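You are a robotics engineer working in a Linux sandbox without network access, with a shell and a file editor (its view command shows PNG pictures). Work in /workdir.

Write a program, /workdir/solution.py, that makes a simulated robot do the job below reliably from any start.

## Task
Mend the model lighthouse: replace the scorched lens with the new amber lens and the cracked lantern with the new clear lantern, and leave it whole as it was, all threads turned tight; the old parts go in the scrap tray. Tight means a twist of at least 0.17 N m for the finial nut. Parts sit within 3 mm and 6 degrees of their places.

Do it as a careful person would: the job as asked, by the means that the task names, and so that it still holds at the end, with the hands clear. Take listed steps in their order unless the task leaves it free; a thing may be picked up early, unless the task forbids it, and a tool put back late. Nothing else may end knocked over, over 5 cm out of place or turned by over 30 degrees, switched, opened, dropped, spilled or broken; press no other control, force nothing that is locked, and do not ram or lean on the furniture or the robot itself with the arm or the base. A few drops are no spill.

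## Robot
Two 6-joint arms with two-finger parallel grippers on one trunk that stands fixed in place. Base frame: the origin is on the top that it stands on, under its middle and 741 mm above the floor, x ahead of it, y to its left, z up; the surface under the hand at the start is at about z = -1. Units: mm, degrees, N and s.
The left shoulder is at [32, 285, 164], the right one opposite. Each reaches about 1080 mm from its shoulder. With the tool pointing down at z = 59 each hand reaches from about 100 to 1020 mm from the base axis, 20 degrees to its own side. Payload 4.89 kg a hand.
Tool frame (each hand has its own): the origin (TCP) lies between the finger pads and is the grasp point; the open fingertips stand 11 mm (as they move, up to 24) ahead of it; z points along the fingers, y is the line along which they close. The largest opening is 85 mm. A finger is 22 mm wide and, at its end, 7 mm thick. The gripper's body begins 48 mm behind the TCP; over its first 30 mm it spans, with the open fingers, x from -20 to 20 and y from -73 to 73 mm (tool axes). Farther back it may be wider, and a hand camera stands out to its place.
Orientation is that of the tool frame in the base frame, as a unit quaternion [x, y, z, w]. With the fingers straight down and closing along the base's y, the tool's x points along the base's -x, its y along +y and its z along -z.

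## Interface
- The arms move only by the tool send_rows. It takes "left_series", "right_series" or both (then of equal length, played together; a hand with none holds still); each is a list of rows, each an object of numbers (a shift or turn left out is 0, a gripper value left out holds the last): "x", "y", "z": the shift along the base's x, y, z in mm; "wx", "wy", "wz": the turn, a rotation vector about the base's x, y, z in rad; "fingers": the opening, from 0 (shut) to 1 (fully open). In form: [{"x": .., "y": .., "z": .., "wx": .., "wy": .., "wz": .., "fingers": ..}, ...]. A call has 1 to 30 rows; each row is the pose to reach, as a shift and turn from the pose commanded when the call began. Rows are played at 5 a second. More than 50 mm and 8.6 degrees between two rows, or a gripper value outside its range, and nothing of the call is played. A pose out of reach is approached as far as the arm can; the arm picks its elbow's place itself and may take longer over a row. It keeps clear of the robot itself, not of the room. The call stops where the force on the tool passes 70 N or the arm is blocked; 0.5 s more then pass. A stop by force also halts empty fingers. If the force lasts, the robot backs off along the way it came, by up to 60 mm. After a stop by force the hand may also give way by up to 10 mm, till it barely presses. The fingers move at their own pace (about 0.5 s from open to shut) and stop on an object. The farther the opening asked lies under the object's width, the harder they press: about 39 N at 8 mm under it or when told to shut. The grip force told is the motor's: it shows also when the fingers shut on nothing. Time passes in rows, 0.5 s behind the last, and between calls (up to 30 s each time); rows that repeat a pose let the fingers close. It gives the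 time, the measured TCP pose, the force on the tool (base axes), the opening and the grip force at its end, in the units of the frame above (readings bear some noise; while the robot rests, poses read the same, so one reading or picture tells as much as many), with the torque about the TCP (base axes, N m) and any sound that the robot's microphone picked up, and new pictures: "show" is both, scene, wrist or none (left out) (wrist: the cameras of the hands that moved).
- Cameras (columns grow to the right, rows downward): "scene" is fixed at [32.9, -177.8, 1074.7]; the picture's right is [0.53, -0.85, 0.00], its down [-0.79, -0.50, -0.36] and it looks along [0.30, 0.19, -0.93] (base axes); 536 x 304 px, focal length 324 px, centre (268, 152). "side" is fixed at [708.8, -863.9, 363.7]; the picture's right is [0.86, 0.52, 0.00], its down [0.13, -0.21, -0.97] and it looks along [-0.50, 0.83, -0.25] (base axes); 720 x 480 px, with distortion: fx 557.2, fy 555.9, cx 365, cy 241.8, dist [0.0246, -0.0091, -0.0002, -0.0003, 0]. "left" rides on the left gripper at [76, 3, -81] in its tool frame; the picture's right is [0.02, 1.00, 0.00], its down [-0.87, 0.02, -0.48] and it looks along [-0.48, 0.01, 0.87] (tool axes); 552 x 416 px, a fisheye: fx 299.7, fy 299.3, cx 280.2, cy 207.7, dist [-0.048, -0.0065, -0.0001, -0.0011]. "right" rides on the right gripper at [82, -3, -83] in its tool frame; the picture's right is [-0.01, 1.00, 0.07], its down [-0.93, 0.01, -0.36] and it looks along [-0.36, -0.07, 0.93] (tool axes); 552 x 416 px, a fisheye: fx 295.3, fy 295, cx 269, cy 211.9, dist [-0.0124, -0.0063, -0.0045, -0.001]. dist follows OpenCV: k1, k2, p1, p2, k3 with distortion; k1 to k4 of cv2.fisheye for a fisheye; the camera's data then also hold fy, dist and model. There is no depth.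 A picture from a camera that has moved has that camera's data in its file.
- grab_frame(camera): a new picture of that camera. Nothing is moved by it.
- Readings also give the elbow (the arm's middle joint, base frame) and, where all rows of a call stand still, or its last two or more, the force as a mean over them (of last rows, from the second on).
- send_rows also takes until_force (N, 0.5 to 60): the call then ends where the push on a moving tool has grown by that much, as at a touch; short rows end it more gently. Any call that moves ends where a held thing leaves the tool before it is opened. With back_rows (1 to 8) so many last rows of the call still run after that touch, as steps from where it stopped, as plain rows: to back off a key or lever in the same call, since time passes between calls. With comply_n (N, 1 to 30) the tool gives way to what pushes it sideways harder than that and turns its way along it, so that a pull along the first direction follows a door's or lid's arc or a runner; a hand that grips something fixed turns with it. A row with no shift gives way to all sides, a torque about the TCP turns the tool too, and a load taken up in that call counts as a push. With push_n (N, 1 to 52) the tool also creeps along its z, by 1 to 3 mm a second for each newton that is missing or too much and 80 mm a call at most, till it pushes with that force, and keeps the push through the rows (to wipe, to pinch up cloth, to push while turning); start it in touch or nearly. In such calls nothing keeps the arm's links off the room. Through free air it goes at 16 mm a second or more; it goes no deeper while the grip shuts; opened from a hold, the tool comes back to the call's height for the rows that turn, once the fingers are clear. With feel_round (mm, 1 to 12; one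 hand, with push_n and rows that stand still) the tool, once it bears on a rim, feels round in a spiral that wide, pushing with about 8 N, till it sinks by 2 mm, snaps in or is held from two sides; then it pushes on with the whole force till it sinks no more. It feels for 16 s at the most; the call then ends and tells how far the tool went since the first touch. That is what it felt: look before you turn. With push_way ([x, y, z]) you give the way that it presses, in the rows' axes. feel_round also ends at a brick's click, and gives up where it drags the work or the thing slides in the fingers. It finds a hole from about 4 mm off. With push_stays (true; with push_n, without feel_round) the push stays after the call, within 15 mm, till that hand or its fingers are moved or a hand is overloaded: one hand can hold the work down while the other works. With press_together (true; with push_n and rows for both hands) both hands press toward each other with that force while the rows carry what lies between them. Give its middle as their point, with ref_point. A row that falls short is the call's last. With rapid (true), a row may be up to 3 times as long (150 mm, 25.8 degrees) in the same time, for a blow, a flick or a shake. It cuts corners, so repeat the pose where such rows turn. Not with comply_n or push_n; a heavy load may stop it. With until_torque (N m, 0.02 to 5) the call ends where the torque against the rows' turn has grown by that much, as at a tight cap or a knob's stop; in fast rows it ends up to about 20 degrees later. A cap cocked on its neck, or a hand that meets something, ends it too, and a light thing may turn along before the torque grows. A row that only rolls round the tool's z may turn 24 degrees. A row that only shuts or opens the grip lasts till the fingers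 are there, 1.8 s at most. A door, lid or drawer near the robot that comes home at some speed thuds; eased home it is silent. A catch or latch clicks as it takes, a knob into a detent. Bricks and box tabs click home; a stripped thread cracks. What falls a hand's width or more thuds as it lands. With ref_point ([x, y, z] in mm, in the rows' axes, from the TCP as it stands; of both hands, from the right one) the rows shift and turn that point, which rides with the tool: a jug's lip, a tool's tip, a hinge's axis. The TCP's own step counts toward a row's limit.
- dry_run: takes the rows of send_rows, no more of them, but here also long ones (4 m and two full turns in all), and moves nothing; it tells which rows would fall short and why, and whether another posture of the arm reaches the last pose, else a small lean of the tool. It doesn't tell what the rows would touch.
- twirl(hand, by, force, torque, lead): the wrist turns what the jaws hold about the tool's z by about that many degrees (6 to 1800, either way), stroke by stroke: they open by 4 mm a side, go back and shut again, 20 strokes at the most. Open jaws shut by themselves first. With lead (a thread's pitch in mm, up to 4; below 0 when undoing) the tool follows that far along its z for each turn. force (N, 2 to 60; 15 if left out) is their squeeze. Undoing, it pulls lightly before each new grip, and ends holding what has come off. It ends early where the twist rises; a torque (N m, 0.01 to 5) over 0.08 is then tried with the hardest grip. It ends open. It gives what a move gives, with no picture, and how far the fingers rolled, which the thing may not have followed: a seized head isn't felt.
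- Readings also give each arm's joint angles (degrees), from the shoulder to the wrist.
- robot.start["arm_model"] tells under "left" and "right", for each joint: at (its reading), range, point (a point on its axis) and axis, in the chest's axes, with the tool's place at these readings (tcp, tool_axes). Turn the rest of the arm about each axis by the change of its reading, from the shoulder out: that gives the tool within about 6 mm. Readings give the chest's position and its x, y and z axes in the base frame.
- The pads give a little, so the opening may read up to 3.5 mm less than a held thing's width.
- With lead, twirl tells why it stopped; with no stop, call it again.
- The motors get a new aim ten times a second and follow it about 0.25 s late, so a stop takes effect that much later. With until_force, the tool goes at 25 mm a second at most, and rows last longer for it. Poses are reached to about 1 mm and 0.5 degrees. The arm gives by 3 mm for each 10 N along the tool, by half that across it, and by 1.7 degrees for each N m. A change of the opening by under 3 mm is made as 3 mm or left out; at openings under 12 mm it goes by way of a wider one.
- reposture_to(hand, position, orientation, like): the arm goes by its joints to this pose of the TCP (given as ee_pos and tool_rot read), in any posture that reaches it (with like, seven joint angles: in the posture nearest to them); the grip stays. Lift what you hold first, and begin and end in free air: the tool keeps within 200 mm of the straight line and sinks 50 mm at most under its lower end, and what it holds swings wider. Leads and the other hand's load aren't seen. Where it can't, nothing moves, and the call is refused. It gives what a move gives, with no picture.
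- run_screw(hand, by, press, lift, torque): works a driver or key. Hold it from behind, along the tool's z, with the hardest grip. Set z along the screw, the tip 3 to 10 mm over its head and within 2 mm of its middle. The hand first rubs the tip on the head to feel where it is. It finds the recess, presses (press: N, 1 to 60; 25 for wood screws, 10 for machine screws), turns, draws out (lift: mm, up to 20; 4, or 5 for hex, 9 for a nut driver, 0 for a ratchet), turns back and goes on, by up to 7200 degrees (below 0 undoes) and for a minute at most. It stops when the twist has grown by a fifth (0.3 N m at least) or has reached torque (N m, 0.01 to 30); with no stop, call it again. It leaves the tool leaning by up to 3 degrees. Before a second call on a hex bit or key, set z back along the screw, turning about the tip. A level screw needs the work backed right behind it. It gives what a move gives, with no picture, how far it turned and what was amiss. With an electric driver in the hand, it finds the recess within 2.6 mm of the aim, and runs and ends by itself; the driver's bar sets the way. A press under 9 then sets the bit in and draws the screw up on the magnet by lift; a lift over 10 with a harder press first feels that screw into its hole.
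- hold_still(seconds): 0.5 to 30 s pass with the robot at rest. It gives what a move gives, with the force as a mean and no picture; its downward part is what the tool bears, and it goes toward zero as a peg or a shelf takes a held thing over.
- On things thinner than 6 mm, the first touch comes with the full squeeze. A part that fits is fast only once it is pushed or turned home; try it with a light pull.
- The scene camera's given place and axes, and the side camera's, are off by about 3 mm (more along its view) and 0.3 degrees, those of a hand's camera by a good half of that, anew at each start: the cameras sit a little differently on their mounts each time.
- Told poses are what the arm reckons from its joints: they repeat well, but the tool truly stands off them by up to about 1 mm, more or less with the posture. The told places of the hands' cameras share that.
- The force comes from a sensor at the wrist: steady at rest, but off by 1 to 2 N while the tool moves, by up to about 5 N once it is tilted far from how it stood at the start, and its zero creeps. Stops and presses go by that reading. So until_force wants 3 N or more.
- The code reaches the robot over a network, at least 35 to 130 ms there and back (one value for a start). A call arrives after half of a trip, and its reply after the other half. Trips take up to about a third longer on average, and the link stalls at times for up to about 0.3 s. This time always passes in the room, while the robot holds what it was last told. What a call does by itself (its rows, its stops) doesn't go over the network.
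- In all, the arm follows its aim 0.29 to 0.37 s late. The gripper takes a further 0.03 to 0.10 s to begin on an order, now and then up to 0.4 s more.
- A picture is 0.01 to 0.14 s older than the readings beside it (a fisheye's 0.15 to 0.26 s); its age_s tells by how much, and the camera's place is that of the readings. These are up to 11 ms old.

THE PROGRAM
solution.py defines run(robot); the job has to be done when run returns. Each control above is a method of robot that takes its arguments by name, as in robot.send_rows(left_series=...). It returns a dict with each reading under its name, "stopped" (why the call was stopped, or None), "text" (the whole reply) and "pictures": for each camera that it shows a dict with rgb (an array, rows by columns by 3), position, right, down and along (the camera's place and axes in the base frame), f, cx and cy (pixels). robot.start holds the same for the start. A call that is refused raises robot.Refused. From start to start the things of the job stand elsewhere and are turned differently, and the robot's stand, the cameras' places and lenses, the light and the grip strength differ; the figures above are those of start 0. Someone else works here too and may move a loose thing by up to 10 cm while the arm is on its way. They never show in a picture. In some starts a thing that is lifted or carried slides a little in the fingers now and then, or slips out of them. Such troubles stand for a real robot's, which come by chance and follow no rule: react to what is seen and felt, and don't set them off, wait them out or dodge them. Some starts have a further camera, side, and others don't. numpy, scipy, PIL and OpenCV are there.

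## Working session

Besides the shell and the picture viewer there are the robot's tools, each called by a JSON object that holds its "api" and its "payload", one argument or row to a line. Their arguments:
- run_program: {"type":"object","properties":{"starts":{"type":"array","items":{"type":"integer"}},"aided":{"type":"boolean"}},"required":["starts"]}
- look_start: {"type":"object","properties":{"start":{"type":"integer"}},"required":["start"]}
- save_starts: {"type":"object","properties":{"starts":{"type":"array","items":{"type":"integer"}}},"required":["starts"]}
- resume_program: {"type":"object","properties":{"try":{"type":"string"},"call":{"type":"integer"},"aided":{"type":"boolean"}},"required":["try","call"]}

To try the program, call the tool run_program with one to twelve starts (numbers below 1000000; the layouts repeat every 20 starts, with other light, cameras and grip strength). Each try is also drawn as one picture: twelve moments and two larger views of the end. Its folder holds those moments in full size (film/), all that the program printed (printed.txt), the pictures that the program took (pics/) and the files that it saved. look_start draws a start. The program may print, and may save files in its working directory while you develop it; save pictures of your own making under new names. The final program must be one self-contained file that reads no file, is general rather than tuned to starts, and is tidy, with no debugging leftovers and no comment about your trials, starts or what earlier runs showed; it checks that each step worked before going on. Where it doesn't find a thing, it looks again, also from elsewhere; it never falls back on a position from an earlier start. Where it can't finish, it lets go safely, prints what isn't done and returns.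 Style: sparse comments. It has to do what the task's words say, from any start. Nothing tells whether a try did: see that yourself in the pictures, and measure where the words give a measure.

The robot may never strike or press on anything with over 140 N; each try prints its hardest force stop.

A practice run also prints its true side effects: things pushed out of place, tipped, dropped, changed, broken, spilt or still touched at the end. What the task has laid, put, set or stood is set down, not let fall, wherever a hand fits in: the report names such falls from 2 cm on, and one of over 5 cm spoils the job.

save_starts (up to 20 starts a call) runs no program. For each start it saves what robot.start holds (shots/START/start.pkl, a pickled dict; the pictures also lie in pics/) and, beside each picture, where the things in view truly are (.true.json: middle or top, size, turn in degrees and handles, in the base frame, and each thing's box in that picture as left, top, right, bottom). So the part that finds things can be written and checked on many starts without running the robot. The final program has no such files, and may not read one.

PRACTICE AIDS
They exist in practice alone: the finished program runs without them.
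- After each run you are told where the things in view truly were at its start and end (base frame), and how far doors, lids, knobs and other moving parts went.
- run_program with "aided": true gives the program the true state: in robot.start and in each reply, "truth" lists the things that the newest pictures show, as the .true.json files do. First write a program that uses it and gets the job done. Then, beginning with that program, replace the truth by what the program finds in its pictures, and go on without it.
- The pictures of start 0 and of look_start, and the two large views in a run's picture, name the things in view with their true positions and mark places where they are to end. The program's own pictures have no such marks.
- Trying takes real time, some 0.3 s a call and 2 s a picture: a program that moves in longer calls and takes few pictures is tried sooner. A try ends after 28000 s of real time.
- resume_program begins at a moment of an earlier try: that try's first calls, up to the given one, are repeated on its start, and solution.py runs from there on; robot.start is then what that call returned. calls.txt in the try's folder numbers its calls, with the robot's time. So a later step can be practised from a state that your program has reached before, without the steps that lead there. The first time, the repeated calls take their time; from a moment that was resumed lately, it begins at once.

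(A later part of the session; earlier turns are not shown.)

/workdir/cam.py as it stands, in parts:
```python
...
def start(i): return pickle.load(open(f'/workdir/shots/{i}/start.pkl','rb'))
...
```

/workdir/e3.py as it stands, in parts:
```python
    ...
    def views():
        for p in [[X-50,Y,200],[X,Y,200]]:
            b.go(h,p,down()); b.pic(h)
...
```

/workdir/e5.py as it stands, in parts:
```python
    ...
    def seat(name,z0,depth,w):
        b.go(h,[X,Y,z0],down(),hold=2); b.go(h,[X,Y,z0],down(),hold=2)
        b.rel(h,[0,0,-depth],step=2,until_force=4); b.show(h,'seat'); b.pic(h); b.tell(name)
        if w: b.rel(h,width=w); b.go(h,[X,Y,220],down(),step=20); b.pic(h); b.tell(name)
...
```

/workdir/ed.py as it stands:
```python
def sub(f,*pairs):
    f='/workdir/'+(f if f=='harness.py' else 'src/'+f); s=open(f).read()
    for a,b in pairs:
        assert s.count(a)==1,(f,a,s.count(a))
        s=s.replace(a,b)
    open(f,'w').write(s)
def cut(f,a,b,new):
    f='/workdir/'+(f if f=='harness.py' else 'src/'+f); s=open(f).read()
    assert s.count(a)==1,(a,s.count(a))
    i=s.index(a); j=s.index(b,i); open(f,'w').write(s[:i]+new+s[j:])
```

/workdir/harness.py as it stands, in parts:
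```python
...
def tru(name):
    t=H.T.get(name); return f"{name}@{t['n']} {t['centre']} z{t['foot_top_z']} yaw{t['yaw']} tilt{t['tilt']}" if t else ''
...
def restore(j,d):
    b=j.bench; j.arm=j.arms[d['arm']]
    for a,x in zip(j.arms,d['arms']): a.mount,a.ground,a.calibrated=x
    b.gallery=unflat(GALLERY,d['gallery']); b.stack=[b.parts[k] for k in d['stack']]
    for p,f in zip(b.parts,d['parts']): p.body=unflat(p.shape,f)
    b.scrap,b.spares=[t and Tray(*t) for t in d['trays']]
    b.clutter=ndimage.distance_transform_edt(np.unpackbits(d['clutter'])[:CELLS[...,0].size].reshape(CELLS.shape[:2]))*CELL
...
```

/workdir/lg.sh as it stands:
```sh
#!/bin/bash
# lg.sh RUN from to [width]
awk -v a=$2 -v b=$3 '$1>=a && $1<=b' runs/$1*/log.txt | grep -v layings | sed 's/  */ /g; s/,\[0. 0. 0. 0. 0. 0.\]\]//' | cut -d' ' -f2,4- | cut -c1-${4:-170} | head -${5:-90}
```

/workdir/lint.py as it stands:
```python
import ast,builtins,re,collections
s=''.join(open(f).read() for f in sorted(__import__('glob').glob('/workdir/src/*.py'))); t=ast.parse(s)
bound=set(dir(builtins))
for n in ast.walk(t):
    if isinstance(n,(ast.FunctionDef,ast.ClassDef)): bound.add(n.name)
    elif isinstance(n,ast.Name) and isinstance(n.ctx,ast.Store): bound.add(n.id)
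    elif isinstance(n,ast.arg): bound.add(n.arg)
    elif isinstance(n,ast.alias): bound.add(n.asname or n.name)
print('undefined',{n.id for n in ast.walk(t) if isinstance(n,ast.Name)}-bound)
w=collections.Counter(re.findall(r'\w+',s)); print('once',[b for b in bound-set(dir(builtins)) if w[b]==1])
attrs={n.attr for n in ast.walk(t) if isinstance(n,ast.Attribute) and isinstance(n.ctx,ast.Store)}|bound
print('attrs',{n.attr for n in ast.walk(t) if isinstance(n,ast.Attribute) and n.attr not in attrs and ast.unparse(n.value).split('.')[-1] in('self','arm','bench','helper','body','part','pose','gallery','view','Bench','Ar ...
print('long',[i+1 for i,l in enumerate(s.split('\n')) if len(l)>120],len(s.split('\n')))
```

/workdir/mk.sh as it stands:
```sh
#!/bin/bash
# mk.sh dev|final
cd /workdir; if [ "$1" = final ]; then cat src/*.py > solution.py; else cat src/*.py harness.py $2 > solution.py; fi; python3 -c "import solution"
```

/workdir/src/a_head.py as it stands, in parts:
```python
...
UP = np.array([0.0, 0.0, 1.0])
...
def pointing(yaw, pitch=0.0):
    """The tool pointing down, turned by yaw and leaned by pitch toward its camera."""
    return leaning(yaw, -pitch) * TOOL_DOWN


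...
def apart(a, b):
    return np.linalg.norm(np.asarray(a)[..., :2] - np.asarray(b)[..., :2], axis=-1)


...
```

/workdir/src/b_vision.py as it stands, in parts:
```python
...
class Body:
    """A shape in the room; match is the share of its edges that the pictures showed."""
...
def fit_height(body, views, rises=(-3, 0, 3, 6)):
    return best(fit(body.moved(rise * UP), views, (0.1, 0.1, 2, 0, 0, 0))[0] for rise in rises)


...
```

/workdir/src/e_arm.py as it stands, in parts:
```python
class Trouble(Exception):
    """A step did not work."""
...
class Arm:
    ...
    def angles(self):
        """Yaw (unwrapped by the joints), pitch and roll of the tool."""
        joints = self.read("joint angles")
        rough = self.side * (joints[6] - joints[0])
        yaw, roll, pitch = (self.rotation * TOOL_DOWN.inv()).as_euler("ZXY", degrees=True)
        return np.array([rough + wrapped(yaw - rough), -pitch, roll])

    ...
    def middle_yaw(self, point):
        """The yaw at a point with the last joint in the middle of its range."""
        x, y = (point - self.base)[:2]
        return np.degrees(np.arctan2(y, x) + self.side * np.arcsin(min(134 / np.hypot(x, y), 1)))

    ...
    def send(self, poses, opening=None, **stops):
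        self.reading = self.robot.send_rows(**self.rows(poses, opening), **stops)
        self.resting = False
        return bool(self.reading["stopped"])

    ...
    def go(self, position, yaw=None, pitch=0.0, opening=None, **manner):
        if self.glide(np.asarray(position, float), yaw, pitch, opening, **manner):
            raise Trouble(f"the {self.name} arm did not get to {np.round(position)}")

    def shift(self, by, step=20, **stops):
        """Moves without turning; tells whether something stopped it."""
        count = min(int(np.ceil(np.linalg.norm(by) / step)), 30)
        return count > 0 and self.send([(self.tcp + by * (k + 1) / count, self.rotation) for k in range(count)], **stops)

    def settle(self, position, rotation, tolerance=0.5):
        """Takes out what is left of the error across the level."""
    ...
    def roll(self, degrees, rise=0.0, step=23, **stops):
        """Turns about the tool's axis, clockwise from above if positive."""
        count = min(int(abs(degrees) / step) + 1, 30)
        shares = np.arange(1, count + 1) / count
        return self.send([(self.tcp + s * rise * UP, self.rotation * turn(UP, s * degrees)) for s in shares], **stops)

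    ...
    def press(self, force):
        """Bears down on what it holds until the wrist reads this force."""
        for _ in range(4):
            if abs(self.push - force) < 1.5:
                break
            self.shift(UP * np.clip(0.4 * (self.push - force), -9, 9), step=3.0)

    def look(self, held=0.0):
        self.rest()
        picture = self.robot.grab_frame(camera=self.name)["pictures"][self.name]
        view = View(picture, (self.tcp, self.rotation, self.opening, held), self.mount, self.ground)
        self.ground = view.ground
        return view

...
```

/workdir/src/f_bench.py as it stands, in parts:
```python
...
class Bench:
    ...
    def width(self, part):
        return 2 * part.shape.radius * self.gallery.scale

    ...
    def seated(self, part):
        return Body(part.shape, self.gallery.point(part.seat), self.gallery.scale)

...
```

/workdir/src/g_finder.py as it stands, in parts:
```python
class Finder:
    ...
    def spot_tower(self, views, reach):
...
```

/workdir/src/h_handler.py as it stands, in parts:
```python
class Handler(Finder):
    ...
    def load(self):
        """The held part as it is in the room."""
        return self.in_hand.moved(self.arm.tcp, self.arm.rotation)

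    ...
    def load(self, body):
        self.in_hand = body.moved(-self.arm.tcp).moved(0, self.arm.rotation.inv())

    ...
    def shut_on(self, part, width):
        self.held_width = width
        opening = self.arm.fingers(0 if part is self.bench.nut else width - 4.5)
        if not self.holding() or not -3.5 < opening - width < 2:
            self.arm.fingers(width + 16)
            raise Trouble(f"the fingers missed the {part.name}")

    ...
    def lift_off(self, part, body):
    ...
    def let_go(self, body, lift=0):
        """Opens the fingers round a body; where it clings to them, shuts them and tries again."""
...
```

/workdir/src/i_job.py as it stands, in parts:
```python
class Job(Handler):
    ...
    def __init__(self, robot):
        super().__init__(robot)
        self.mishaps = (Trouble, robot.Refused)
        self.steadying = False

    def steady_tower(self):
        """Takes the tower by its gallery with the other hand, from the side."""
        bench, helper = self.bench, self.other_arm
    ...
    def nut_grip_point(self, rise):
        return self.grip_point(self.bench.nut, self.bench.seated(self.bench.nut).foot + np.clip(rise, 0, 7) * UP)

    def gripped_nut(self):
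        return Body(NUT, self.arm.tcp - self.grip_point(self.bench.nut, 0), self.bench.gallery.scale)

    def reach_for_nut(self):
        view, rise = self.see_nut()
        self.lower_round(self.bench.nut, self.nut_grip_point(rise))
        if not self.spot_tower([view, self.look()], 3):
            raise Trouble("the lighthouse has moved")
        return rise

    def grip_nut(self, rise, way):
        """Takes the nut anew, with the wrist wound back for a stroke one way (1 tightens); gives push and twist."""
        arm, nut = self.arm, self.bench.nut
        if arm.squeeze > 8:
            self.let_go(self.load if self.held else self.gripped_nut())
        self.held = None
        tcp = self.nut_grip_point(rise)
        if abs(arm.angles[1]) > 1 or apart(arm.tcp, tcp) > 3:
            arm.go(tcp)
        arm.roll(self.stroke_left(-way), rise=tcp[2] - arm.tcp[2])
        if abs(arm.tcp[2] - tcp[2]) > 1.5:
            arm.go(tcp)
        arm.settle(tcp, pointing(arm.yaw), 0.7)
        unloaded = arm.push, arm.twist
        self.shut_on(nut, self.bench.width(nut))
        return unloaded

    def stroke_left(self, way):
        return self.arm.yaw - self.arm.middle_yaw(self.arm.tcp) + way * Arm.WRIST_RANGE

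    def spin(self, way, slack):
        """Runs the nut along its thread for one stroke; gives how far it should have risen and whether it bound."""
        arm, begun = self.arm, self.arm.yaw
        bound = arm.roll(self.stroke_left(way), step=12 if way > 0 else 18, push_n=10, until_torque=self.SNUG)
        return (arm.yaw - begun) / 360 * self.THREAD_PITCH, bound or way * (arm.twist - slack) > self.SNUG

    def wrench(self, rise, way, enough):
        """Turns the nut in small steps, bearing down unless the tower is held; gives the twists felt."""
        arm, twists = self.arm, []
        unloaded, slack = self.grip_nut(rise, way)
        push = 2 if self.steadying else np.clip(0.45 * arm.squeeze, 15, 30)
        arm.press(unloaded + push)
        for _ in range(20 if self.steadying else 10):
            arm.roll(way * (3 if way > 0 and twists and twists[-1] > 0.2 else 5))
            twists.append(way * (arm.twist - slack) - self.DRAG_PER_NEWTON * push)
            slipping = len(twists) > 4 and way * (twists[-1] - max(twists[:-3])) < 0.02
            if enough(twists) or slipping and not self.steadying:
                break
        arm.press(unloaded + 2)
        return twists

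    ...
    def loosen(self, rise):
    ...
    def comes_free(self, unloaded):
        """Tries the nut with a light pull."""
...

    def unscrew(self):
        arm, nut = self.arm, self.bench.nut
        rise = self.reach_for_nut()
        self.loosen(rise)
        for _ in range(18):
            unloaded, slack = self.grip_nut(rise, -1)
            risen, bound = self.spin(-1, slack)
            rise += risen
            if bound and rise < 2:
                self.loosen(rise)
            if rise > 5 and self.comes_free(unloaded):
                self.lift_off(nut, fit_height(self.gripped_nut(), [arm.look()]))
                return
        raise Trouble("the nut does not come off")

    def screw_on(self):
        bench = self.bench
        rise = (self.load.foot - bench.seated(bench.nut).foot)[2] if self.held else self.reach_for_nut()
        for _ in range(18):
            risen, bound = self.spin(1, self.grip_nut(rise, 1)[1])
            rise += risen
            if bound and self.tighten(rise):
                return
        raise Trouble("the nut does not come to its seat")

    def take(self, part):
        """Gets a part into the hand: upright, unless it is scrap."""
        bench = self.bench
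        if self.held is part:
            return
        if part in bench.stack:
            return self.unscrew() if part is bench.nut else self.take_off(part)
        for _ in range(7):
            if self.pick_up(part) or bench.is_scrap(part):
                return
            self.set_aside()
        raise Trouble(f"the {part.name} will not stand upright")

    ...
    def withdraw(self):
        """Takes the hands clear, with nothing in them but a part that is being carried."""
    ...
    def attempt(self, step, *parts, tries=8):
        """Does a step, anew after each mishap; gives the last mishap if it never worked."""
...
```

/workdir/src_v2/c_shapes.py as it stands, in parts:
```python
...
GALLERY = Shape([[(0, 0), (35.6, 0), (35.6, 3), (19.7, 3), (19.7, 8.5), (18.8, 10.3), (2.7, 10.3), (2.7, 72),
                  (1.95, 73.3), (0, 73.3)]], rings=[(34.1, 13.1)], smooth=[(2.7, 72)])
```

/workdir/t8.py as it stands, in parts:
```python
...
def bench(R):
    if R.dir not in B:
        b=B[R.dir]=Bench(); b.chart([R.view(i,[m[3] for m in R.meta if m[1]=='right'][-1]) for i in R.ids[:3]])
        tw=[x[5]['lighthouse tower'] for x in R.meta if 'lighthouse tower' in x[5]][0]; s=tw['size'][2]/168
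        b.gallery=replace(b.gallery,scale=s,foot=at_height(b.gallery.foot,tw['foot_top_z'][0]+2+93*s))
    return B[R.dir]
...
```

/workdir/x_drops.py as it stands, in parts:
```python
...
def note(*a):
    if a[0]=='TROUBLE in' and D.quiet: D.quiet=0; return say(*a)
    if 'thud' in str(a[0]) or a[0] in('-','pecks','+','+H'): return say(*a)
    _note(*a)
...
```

```bash
cd /workdir && cp -r src src_v3 && python3 - <<'E'
from ed import *
cut('i_job.py','    def unscrew(self):','    def screw_on(self):','''    def unscrew(self):
        rise = self.reach_for_nut()
        bound = rise < 2
        free = rise > 5 and self.comes_free(self.grip_nut(rise, -1)[0])
        for _ in range(18):
            if free:
                return self.lift_off(self.bench.nut, fit_height(self.gripped_nut(), [self.arm.look()]))
            if bound and rise < 2:
                self.loosen(rise)
            elif bound:
                # A nut that has caught at the start of the thread has to be run in before it comes off.
                rise += self.spin(1, self.grip_nut(rise, 1)[1])[0]
            unloaded, slack = self.grip_nut(rise, -1)
            risen, bound = self.spin(-1, slack)
            rise += risen
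            free = rise > 5 and self.comes_free(unloaded)
        raise Trouble("the nut does not come off")

''')
sub('i_job.py',('''            self.let_go(self.load if self.held else self.gripped_nut())
        self.held = None
''','''            self.let_go(self.load if self.held else self.gripped_nut())
            self.held = None
            self.spot_tower([self.look()], 5)
'''))
sub('e_arm.py',('''        return count > 0 and self.send([(self.tcp + by * (k + 1) / count, self.rotation) for k in range(count)], **stops)
''','''        poses = [(self.tcp + by * (k + 1) / count, self.rotation) for k in range(count)]
        return count > 0 and self.send(poses, **stops)
'''))
E
cat > x_jam.py <<'E'

CASES={'056_start76':143,'056_start75':145,'056_start80':162}
def _run(robot):
    for r,call in CASES.items():
        V=[v for v in pickle.load(open(f'/workdir/runs/{r}/views.pkl','rb')) if v[0]<=call]
        if np.linalg.norm((V[-1][2][0]-robot.start['right_ee_pos'])[:2])<12: break
    job=Job(robot); S=[s for s in pickle.load(open(f'/workdir/runs/{r}/states.pkl','rb')) if s[0]<=call]; restore(job,S[-1][3])
    v=V[-1]; job.arm.mount,job.arm.ground,job.arm.calibrated=v[3],v[4],True
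    L=[l for l in open(f'/workdir/runs/{r}/log.txt') if ' tower B(' in l and int(l.split()[0])<=call][-1]
    t=L.split('B([')[1]; job.bench.gallery=Body(GALLERY,np.array(t.split(']')[0].split(),float),float(t.split('] s')[1].split()[0]))
    job.withdraw()
    note(r,job.attempt(job.park,job.bench.nut,tries=3)); note(tru('finial nut'),tru('lighthouse tower'))
E
./mk.sh dev x_jam.py; grep -n "DROP\|TROUBLE" runs/056_start75/log.txt runs/056_start80/log.txt | head -12
```

```text
runs/056_start75/log.txt:234: 145  191.3         !! DROP nut z201
runs/056_start75/log.txt:236: 146  192.4         TROUBLE in lift_off : the finial nut did not come off the rod
runs/056_start75/log.txt:372: 227  296.6         !! TROUBLE in loosen : the nut does not come loose
runs/056_start75/log.txt:510: 310  402.4         !! TROUBLE in loosen : the nut does not come loose
runs/056_start75/log.txt:652: 397  512.5         !! TROUBLE in loosen : the nut does not come loose
runs/056_start75/log.txt:793: 483  621.1         !! TROUBLE in loosen : the nut does not come loose
runs/056_start75/log.txt:934: 568  728.9         !! TROUBLE in loosen : the nut does not come loose
runs/056_start75/log.txt:1074: 653  835.9         !! TROUBLE in loosen : the nut does not come loose
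runs/056_start75/log.txt:1211: 735  940.2         !! TROUBLE in loosen : the nut does not come loose
runs/056_start80/log.txt:259: 162  240.4         !! DROP nut z197
runs/056_start80/log.txt:261: 163  241.5         TROUBLE in lift_off : the finial nut did not come off the rod
runs/056_start80/log.txt:404: 251  361.8         !! TROUBLE in loosen : the nut does not come loose
```

{"api": "resume_program", "payload": {
  "try": "056_start76",
  "call": 143,
  "aided": true
}}

```text
start 76: the program ran to its end; ended at 229 s after 31 calls; force stops 0; side effects: none; picture: runs/057_start76/film.png
truly, at the start (base frame, mm): lighthouse tower middle [344.0, -37.0, 73.0], turned -86.0 degrees; amber lens middle [330.0, 251.0, 8.0], turned 169.0 degrees; clear lantern middle [309.0, 189.0, 14.0], turned 180.0 degrees; lantern roof middle [343.0, -37.0, 133.0], turned -86.0 degrees; finial nut middle [343.0, -37.0, 155.0], turned -86.0 degrees; cracked lantern middle [343.0, -37.0, 104.0], turned -86.0 degrees; scrap tray top [265.0, -241.0, -4.0], turned -108.0 degrees; book middle [534.0, 118.0, 92.0], turned -143.0 degrees; red t-shirt middle [469.0, 437.0, 33.0], its own corners (two of the hem, then the upper outer ends) [[478.0, 510.0, -3.0], [484.0, 423.0, -3.0], [365.0, 433.0, -3.0], [557.0, 482.0, -3.0]], the middle of its top edge [391.0, 374.0, 0.0], 16% lying open; shirt basket middle [461.0, 442.0, 21.0], turned 174.0 degrees; spares tray middle [311.0, 208.0, -3.0], turned -98.0 degrees
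truly, at the end (base frame, mm): lighthouse tower middle [344.0, -37.0, 73.0], turned -85.0 degrees; amber lens middle [330.0, 251.0, 8.0], turned 169.0 degrees; clear lantern middle [309.0, 189.0, 14.0], turned 180.0 degrees; lantern roof middle [343.0, -37.0, 133.0], turned -85.0 degrees; finial nut middle [448.0, -124.0, 4.0], turned 113.0 degrees; cracked lantern middle [344.0, -37.0, 104.0], turned -85.0 degrees; scrap tray top [265.0, -241.0, -4.0], turned -108.0 degrees; scrap tray middle [265.0, -241.0, 5.0], turned -108.0 degrees; book middle [534.0, 118.0, 92.0], turned -143.0 degrees; spares tray middle [311.0, 208.0, -3.0], turned -98.0 degrees; polishing cloth middle [335.0, -475.0, 10.0], its own corners [[411.0, -503.0, -7.0], [436.0, -432.0, 4.0], [227.0, -462.0, -7.0], [295.0, -587.0, -7.0]], 29% lying open
[31] 056_start76 None
[31] finial nut@31 [448.0, -124.0, 4.0] z[-8.0, 16.0] yaw113.0 tilt0 lighthouse tower@31 [344.0, -37.0, 73.0] z[-8.0, 155.0] yaw-85.0 tilt0
cpu 1
```

{"api": "resume_program", "payload": {
  "try": "056_start76",
  "call": 168,
  "aided": true
}}

```text
start 76: the program ran to its end; ended at 256 s after 32 calls; force stops 0; side effects: none; picture: runs/058_start76/film.png
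truly, at the start (base frame, mm): lighthouse tower middle [344.0, -37.0, 73.0], turned -86.0 degrees; amber lens middle [330.0, 251.0, 8.0], turned 169.0 degrees; clear lantern middle [309.0, 189.0, 14.0], turned 180.0 degrees; lantern roof middle [343.0, -37.0, 133.0], turned -86.0 degrees; finial nut middle [343.0, -37.0, 155.0], turned -86.0 degrees; cracked lantern middle [343.0, -37.0, 104.0], turned -86.0 degrees; scrap tray top [265.0, -241.0, -4.0], turned -108.0 degrees; book middle [534.0, 118.0, 92.0], turned -143.0 degrees; red t-shirt middle [469.0, 437.0, 33.0], its own corners (two of the hem, then the upper outer ends) [[478.0, 510.0, -3.0], [484.0, 423.0, -3.0], [365.0, 433.0, -3.0], [557.0, 482.0, -3.0]], the middle of its top edge [391.0, 374.0, 0.0], 16% lying open; shirt basket middle [461.0, 442.0, 21.0], turned 174.0 degrees; spares tray middle [311.0, 208.0, -3.0], turned -98.0 degrees
truly, at the end (base frame, mm): lighthouse tower middle [345.0, -36.0, 73.0], turned -41.0 degrees; amber lens middle [330.0, 251.0, 8.0], turned 169.0 degrees; clear lantern middle [309.0, 189.0, 14.0], turned 180.0 degrees; lantern roof middle [346.0, -36.0, 133.0], turned -41.0 degrees; finial nut middle [448.0, -123.0, 4.0], turned 157.0 degrees; cracked lantern middle [345.0, -36.0, 104.0], turned -41.0 degrees; scrap tray top [265.0, -241.0, -4.0], turned -108.0 degrees; scrap tray middle [265.0, -241.0, 5.0], turned -108.0 degrees; book middle [534.0, 118.0, 92.0], turned -143.0 degrees; spares tray middle [311.0, 208.0, -3.0], turned -98.0 degrees; polishing cloth middle [335.0, -475.0, 10.0], its own corners [[411.0, -503.0, -7.0], [436.0, -432.0, 4.0], [227.0, -462.0, -7.0], [295.0, -587.0, -7.0]], 29% lying open
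[32] 056_start76 None
[32] finial nut@32 [448.0, -123.0, 4.0] z[-8.0, 16.0] yaw157.0 tilt0 lighthouse tower@32 [345.0, -36.0, 73.0] z[-8.0, 155.0] yaw-41.0 tilt0
cpu 1
```

{"api": "resume_program", "payload": {
  "try": "056_start75",
  "call": 146,
  "aided": true
}}

```text
start 75: the program ran to its end; ended at 279 s after 63 calls; force stops 0; side effects: none; picture: runs/059_start75/film.png
truly, at the start (base frame, mm): lighthouse tower middle [187.0, 42.0, 78.0], turned -68.0 degrees; amber lens middle [303.0, 280.0, 13.0], turned 21.0 degrees; clear lantern middle [338.0, 180.0, 19.0], turned 147.0 degrees; lantern roof middle [187.0, 41.0, 138.0], turned -68.0 degrees; finial nut middle [187.0, 41.0, 160.0], turned -68.0 degrees; cracked lantern middle [187.0, 41.0, 109.0], turned -68.0 degrees; scrap tray top [429.0, -172.0, 0.0], turned -84.0 degrees; cleaner bottle middle [650.0, -67.0, 122.0], turned 147.0 degrees; scrap tray middle [429.0, -172.0, 9.0], turned -84.0 degrees; red t-shirt middle [430.0, 495.0, 37.0], its own corners (two of the hem, then the upper outer ends) [[423.0, 569.0, 2.0], [447.0, 485.0, 2.0], [328.0, 470.0, 1.0], [506.0, 557.0, 1.0]], the middle of its top edge [366.0, 416.0, 5.0], 16% lying open; shirt basket middle [420.0, 498.0, 25.0], turned -174.0 degrees; spares tray middle [330.0, 241.0, 2.0], turned -78.0 degrees
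truly, at the end (base frame, mm): lighthouse tower middle [187.0, 43.0, 78.0], turned -49.0 degrees; amber lens middle [303.0, 280.0, 13.0], turned 21.0 degrees; clear lantern middle [338.0, 180.0, 19.0], turned 147.0 degrees; lantern roof middle [186.0, 42.0, 138.0], turned -49.0 degrees; finial nut middle [321.0, 60.0, 8.0], turned -71.0 degrees; cracked lantern middle [186.0, 42.0, 109.0], turned -49.0 degrees; scrap tray top [429.0, -172.0, 0.0], turned -84.0 degrees; spares tray middle [330.0, 241.0, 2.0], turned -78.0 degrees; scrap tray middle [429.0, -172.0, 9.0], turned -84.0 degrees; cleaner bottle middle [650.0, -67.0, 122.0], turned 147.0 degrees
[63] 056_start75 None
[63] finial nut@63 [321.0, 60.0, 8.0] z[-4.0, 20.0] yaw-71.0 tilt0 lighthouse tower@63 [187.0, 43.0, 78.0] z[-4.0, 159.0] yaw-49.0 tilt0
cpu 2
```

```bash
cd /workdir && ./lg.sh 059_start75 0 50 150 120 | grep -v "slide\|fit \|fit_height\|spot_tower"
```

```text
0 withdraw 
2 > r 5 [186.2, 40.8, 250.0] j7 -167.8 F [0.7, 0.7, -0.6] Tz 0.01 w 19.7 g 0.1 
2 park finial nut 
2 employ . 
2 take finial nut 
2 unscrew 
2 reach_for_nut 
2 see_nut 
2 find_tower 60 {'opening': np.float64(40.4474)}
2 travel [186.13 41.44 220.79] 211.43 {'opening': np.float64(40.4474)}
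3 > r 2 [186.3, 41.2, 220.6] j7 -153.3 F [-0.8, 0.3, 0.9] Tz 0.02 w 40.8 g 0.0 
5 <- find_tower V5
5 tower B([186.26 41.81 89.42] s0.974 t0.0 m0.65) table -1.2 mount [ 1.15 -1.34 0.85 -0.19 -0.1 -0.07] lighthouse tower@5 [188.0, 42.0, 78.0] z[-4.0, 
5 <- see_nut [V5,4.65]
5 lower_round finial nut [186.26 41.81 181.89] 
6 > r 10 {'until_force': 5} [186.5, 40.9, 182.1] j7 -153.4 F [0.4, 0.9, 0.1] Tz 0.01 w 40.8 g 0.0 
8 <- reach_for_nut 4.65
8 grip_nut 4.65 -1 
9 > r 14 [186.4, 40.9, 180.8] j7 168.0 F [0.1, 0.2, -0.3] Tz 0.0 w 40.8 g 0.1 
11 > r 1 [186.8, 42.5, 181.1] j7 168.3 F [0.4, 0.1, -0.9] Tz 0.0 w 40.8 g 0.1 
12 > r 1 [185.9, 42.1, 181.1] j7 168.0 F [0.5, 0.7, -0.1] Tz -0.01 w 40.8 g 0.0 
12 shut_on finial nut 24.45 
13 > r 1 [186.7, 41.6, 181.3] j7 167.9 F [3.0, 0.7, -0.1] Tz 0.01 w 24.8 g 57.0 
13 <- grip_nut [-0.10,-0.01]
13 spin -1 -0.01 
14 > r 19 {'push_n': 10, 'until_torque': 0.07} [186.0, 42.1, 181.3] j7 164.9 F [0.1, 2.9, -0.3] Tz 0.01 w 24.8 g 56.6 stopped in row 2 (right hand): t
14 <- spin [0.01,True]
14 grip_nut 4.66 1 
14 let_go B([186. 42.1 152.7] s0.974 t0.0 m0.00) 
15 > r 1 [186.0, 42.1, 181.2] j7 165.2 F [0.4, 1.2, -0.5] Tz -0.01 w 36.4 g 0.1 
15 clings B([186. 42.1 152.7] s0.974 t0.0 m0.00) 0 
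17 <- clings False
19 > r 15 [185.9, 42.0, 181.6] j7 -168.3 F [-0.3, 0.2, 0.3] Tz 0.01 w 36.4 g 0.1 
20 shut_on finial nut 24.45 
21 > r 1 [185.9, 42.0, 181.8] j7 -168.2 F [0.2, -0.1, 0.5] Tz 0.0 w 24.5 g 56.8 
21 <- grip_nut [0.20,0.01]
21 spin 1 0.01 
22 > r 29 {'push_n': 10, 'until_torque': 0.07} [186.0, 42.2, 180.9] j7 168.1 F [-1.7, -2.5, 9.1] Tz 0.03 w 24.5 g 56.7 
22 <- spin [-0.93,False]
22 grip_nut 3.72 -1 
22 let_go B([186. 42.2 152.3] s0.974 t0.0 m0.00) 
23 > r 1 [186.0, 42.2, 180.8] j7 168.2 F [-0.2, 0.3, -0.8] Tz 0.01 w 36.4 g 0.1 
23 clings B([186. 42.2 152.3] s0.974 t0.0 m0.00) 0 
25 <- clings False
27 > r 1 [186.1, 42.1, 176.5] j7 167.9 F [-0.3, 1.0, -0.2] Tz 0.02 w 36.4 g 0.0 
28 > r 1 [186.0, 42.1, 180.6] j7 167.8 F [0.7, 0.6, -0.7] Tz 0.0 w 36.4 g 0.1 
29 shut_on finial nut 24.45 
30 > r 1 [185.9, 42.1, 180.5] j7 167.7 F [-0.2, 1.3, -0.7] Tz 0.0 w 24.5 g 57.2 
30 <- grip_nut [-0.80,0.00]
30 spin -1 0.00 
31 > r 19 {'push_n': 10, 'until_torque': 0.07} [186.1, 42.3, 181.5] j7 -167.9 F [-1.6, -2.0, 9.1] Tz -0.04 w 24.5 g 56.8 
31 <- spin [0.93,False]
31 grip_nut 4.65 -1 
31 let_go B([186.1 42.3 152.9] s0.974 t0.0 m0.00) 
32 > r 1 [186.1, 42.2, 181.5] j7 -167.9 F [0.3, 0.0, -0.6] Tz 0.0 w 36.4 g 0.2 
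32 clings B([186.1 42.3 152.9] s0.974 t0.0 m0.00) 0 
34 <- clings False
36 > r 15 [185.2, 41.9, 177.4] j7 168.0 F [0.4, 1.4, 0.0] Tz 0.0 w 36.4 g 0.0 
37 > r 1 [186.5, 42.3, 182.1] j7 168.1 F [0.1, 0.6, -0.8] Tz -0.02 w 36.4 g 0.1 
39 > r 1 [185.5, 41.6, 181.8] j7 168.2 F [0.2, 0.4, -0.9] Tz -0.01 w 36.4 g 0.1 
39 shut_on finial nut 24.45 
40 > r 1 [185.7, 41.3, 181.9] j7 168.3 F [1.7, -0.2, -0.6] Tz 0.01 w 24.8 g 56.4 
40 <- grip_nut [-0.90,-0.01]
40 spin -1 -0.01 
41 > r 19 {'push_n': 10, 'until_torque': 0.07} [185.3, 41.9, 181.9] j7 -167.8 F [0.1, -2.6, 10.0] Tz -0.02 w 24.8 g 56.6 
41 <- spin [0.93,False]
41 comes_free -0.90 
42 > r 2 [185.3, 41.8, 181.9] j7 -167.9 F [0.6, 0.1, 0.3] Tz 0.01 w 24.8 g 56.7 
43 > r 1 [185.2, 41.7, 182.9] j7 -167.9 F [0.6, 1.2, -0.9] Tz 0.01 w 24.8 g 56.9 
44 > r 1 [185.2, 42.1, 183.7] j7 -167.9 F [0.1, 0.6, -0.8] Tz -0.01 w 24.8 g 57.1 
45 > r 1 [185.3, 42.0, 184.6] j7 -167.9 F [0.5, 0.5, -1.3] Tz -0.01 w 24.8 g 56.3 
46 > r 1 [185.3, 42.0, 185.4] j7 -167.9 F [0.7, 0.4, -1.2] Tz -0.01 w 24.8 g 56.4 
46 <- comes_free True
48 lift_off finial nut B([185.29 42.02 156.31] s0.974 t0.0 m0.87) 
48 note_load finial nut B([185.29 42.02 156.31] s0.974 t0.0 m0.87) 
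49 load B([185.27 42.12 156.29] s0.976 t0.0 m0.90) mid [185.27 42.12 168.24] in hand [-0.1 -0.17 29.01] finial nut@49 [186.0, 42.0, 168.0] z[156.0, 18
50 > r 3 {'until_force': 9} [185.4, 41.8, 199.8] j7 -167.9 F [0.4, 0.8, -1.6] Tz -0.01 w 24.8 g 56.7 
50 tower B([185.7 42.26 89.48] s0.974 t0.0 m0.67) table -1.1 mount [ 1.15 -1.34 0.85 -0.19 -0.1 -0.07] lighthouse tower@50 [187.0, 43.0, 78.0] z[-4.0,
50 set_aside 
50 set_down . 
50 handiest . finial nut 
```

```bash
cd /workdir && grep -h '!! -' runs/04[3-9]_*/log.txt runs/05[0-6]_*/log.txt | sed 's/.*!! //' | sort | uniq | awk 'NF<14' | head -60; echo; grep -h '!! +' runs/048_*/log.txt runs/049*/log.txt runs/056_*/log.txt | sed 's/.*!! //' | head -40
```

```text
- g35 10 8 5 5 2 1
- g42 15 14 9 7 5 3 2
- g49 21 19 15 10 8 2 2
- g51 16 13 12 8 4 1
- g52 14 11 9 7 3 2
- g57 12 10 7 4 3
- g58 13 14 10 8 4 0
- g63 13 9 6 3 2
- g71 13 13 7 5 3 0
- g85 20 12 10 8 3 1
-H g36 14 18 16 13 9 6 3 3
-H g44 13 10 9 8 5 3
-H g59 19 18 12 6 4 2
-H g60 15 13 10 5 6 5 4
-H g89 12 10 9 5 3
-H g96 13 9 8 5 3
-H g96 2 1 2
-H g96 24 13 14 13 8 3 4
-H g97 17 13 9 5 4

+ g43 7 15 13 19 20 19 18
+H g42 28
+ g85 18 22 30
+ g49 9 12 16 27 27 30
+ g51 9 17 25 31
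+ g72 13 19 26 32
+ g64 6 13 20 25 29
+ g35 20 26 20 30
+ g58 10 17 15 26 20 23 16
+H g58 23 19 37
+ g57 19 19 29
+ g58 17 24 26 30
```

```bash
cd /workdir && python3 - <<'E'
from ed import *
cut('i_job.py','    def grip_nut(self, rise, way):','    def take(self, part):','''    def grip_nut(self, rise, way):
        """Takes the nut anew, with the wrist wound back for a stroke one way (1 tightens)."""
        arm, nut = self.arm, self.bench.nut
        if arm.squeeze > 8:
            self.let_go(self.load if self.held else self.gripped_nut())
            self.spot_tower([arm.look()], 5)
        self.held = None
        tcp = self.nut_grip_point(rise)
        if abs(arm.angles[1]) > 1 or apart(arm.tcp, tcp) > 3:
            arm.go(tcp)
        arm.roll(self.stroke_left(-way), rise=tcp[2] - arm.tcp[2])
        if abs(arm.tcp[2] - tcp[2]) > 1.5:
            arm.go(tcp)
        arm.settle(tcp, pointing(arm.yaw), 0.7)
        self.idle_push, self.idle_twist = arm.push, arm.twist
        self.shut_on(nut, self.bench.width(nut))

    def stroke_left(self, way):
        return self.arm.yaw - self.arm.middle_yaw(self.arm.tcp) + way * Arm.WRIST_RANGE

    def spin(self, rise, way):
        """Runs the nut along its thread for one stroke; gives how high it should then stand and whether it bound."""
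        self.grip_nut(rise, way)
        arm, begun = self.arm, self.arm.yaw
        bound = arm.roll(self.stroke_left(way), step=12 if way > 0 else 18, push_n=10, until_torque=self.SNUG)
        bound = bound or way * (arm.twist - self.idle_twist) > self.SNUG
        arm.press(self.idle_push)
        return rise + (arm.yaw - begun) / 360 * self.THREAD_PITCH, bound

    def wrench(self, rise, way, *ends):
        """Turns the nut in small steps, bearing down unless the tower is held; gives the twists felt."""
        arm, twists = self.arm, []
        self.grip_nut(rise, way)
        push = 2 if self.steadying else np.clip(0.45 * arm.squeeze, 15, 30)
        arm.press(self.idle_push + push)
        while len(twists) < (20 if self.steadying else 10) and not (twists and any(end(twists) for end in ends)):
            arm.roll(way * (3 if way > 0 and twists and twists[-1] > 0.2 else 5))
            twists.append(way * (arm.twist - self.idle_twist) - self.DRAG_PER_NEWTON * push)
        arm.press(self.idle_push + 2)
        return twists

    def wrench_steadied(self, way, end):
        self.steady_tower()
        twists = self.wrench(self.reach_for_nut(), way, end)
        self.withdraw()
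        return twists

    def loosen(self, rise):
        def loose(twists):
            return len(twists) > 2 and max(twists[-2:]) < 0.05

        def slipping(twists):
            return len(twists) > 3 and twists[-1] > 0.85 * max(twists)

        if self.wrench(rise, -1, loose, slipping)[-1] > self.SNUG:
            if self.wrench_steadied(-1, loose)[-1] > self.SNUG:
                raise Trouble("the nut does not come loose")
            self.reach_for_nut()

    def tighten(self, rise):
        """Tells whether the nut has come to its seat."""
        def tight(twists):
            return twists[-1] > self.WELL_TIGHT

        def slipping(twists):
            return len(twists) > 4 and twists[-1] < max(twists[:-3]) + 0.02

        twists = self.wrench(rise, 1, tight, slipping)
        if np.mean(twists[-2:]) < self.SNUG:
            return False
        if not tight(twists) and max(twists + self.wrench_steadied(1, tight)) < self.TIGHT:
            raise Trouble("the nut does not get tight")
        return True

    def comes_free(self):
        """Tries the gripped nut with a light pull."""
        start = self.arm.tcp[2]
        for _ in range(8):
            if self.arm.push < self.idle_push - 1.5:
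                return False
            if self.arm.tcp[2] > start + 3:
                return True
            self.arm.shift(1.0 * UP)
        return False

    def unscrew(self):
        rise, bound = self.reach_for_nut(), False
        if rise < 2:
            self.loosen(rise)
        else:
            self.grip_nut(rise, -1)
        for _ in range(18):
            if rise > 4 and self.comes_free():
                return self.lift_off(self.bench.nut, fit_height(self.gripped_nut(), [self.arm.look()]))
            if bound and rise < 2:
                self.loosen(rise)
            elif bound:
                # A nut that has caught at the start of the thread is run in before it is undone.
                rise, _ = self.spin(rise, 1)
            rise, bound = self.spin(rise, -1)
        raise Trouble("the nut does not come off")

    def screw_on(self):
        bench = self.bench
        rise = (self.load.foot - bench.seated(bench.nut).foot)[2] if self.held else self.reach_for_nut()
        for _ in range(18):
            rise, bound = self.spin(rise, 1)
            if bound and self.tighten(rise):
                return
        raise Trouble("the nut does not come to its seat")

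''')
sub('i_job.py',('''        self.steadying = False

    def steady''','''        self.steadying = False
        self.idle_push = self.idle_twist = 0.0

    def steady'''))
E
grep -h -A8 "comes_free -\?[0-9]" runs/048_start6[02]/log.txt | grep ">\|<- comes" | sed 's/  */ /g' | cut -c1-120 | head -50; sed -i "s/^SALT=.*/SALT='d'; NDROPS=5; CHOICE=[1,2,3,4,5,6,7,8]/" x_drops.py; ./mk.sh final; python3 lint.py; ./mk.sh dev
```

```text
 115 170.0 > l 2 [177.0, -48.3, 179.7] j7 167.8 F [-0.8, -2.2, 1.1] Tz -0.01 w 23.6 g 43.1 
 116 170.9 > l 1 [177.0, -48.2, 179.8] j7 167.8 F [-0.2, -1.8, -1.8] Tz -0.01 w 23.6 g 42.7 
 116 170.9 <- comes_free False
 117 172.2 > l 1 [177.3, -47.4, 180.8] j7 167.8 F [-0.7, 0.7, 1.5] Tz 0.0 w 35.6 g 0.1 
 126 190.3 > l 2 [177.1, -48.4, 180.9] j7 167.9 F [0.0, 1.0, 0.5] Tz 0.0 w 23.6 g 43.1 
 127 191.2 > l 1 [177.1, -48.4, 180.9] j7 167.9 F [-0.1, 0.5, -2.4] Tz 0.0 w 23.6 g 42.9 
 127 191.2 <- comes_free False
 128 192.4 > l 1 [177.0, -48.4, 181.8] j7 167.9 F [-0.5, 1.2, 0.6] Tz -0.01 w 35.6 g 0.1 
 135 207.4 > l 2 [176.8, -48.6, 180.8] j7 167.7 F [0.3, 1.0, 3.3] Tz -0.01 w 23.6 g 43.1 
 136 208.3 > l 1 [176.8, -48.6, 180.8] j7 167.7 F [0.2, 0.3, 1.6] Tz -0.01 w 23.6 g 43.0 
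 137 209.3 > l 1 [177.0, -48.7, 182.5] j7 167.6 F [0.3, 0.3, 0.6] Tz -0.01 w 23.6 g 43.0 
 138 210.3 > l 1 [177.1, -48.6, 182.9] j7 167.6 F [-0.3, 0.6, 0.8] Tz 0.0 w 23.6 g 42.6 
 139 211.2 > l 1 [177.1, -48.8, 183.9] j7 167.6 F [-0.4, 0.9, 0.7] Tz -0.01 w 23.6 g 42.7 
 139 211.2 <- comes_free True
 110 144.9 > r 2 [341.4, 42.6, 181.1] j7 -168.1 F [-0.3, -0.3, 0.1] Tz 0.01 w 24.8 g 85.9 
 111 145.8 > r 1 [341.4, 42.6, 181.1] j7 -168.1 F [-0.3, 0.3, -3.2] Tz 0.01 w 24.8 g 86.3 
 111 145.8 <- comes_free False
 112 146.9 > r 1 [341.5, 42.7, 182.0] j7 -168.1 F [-0.1, -0.1, -0.3] Tz 0.02 w 37.2 g 0.1 
 119 160.1 > r 2 [341.6, 42.4, 181.8] j7 -167.8 F [-0.4, 1.5, 0.2] Tz 0.01 w 24.8 g 85.6 
 120 161.0 > r 1 [341.5, 42.0, 182.6] j7 -167.7 F [-0.1, 0.3, -0.8] Tz 0.0 w 24.8 g 86.1 
 121 161.9 > r 1 [341.8, 42.1, 183.5] j7 -167.7 F [-0.1, 0.0, -0.5] Tz 0.03 w 24.8 g 86.2 
 122 162.8 > r 1 [341.7, 42.3, 185.1] j7 -167.7 F [-0.1, 0.2, -0.5] Tz 0.02 w 24.8 g 85.5 
 122 162.8 <- comes_free True
undefined set()
once []
attrs {'setter'}
long [] 1620
```

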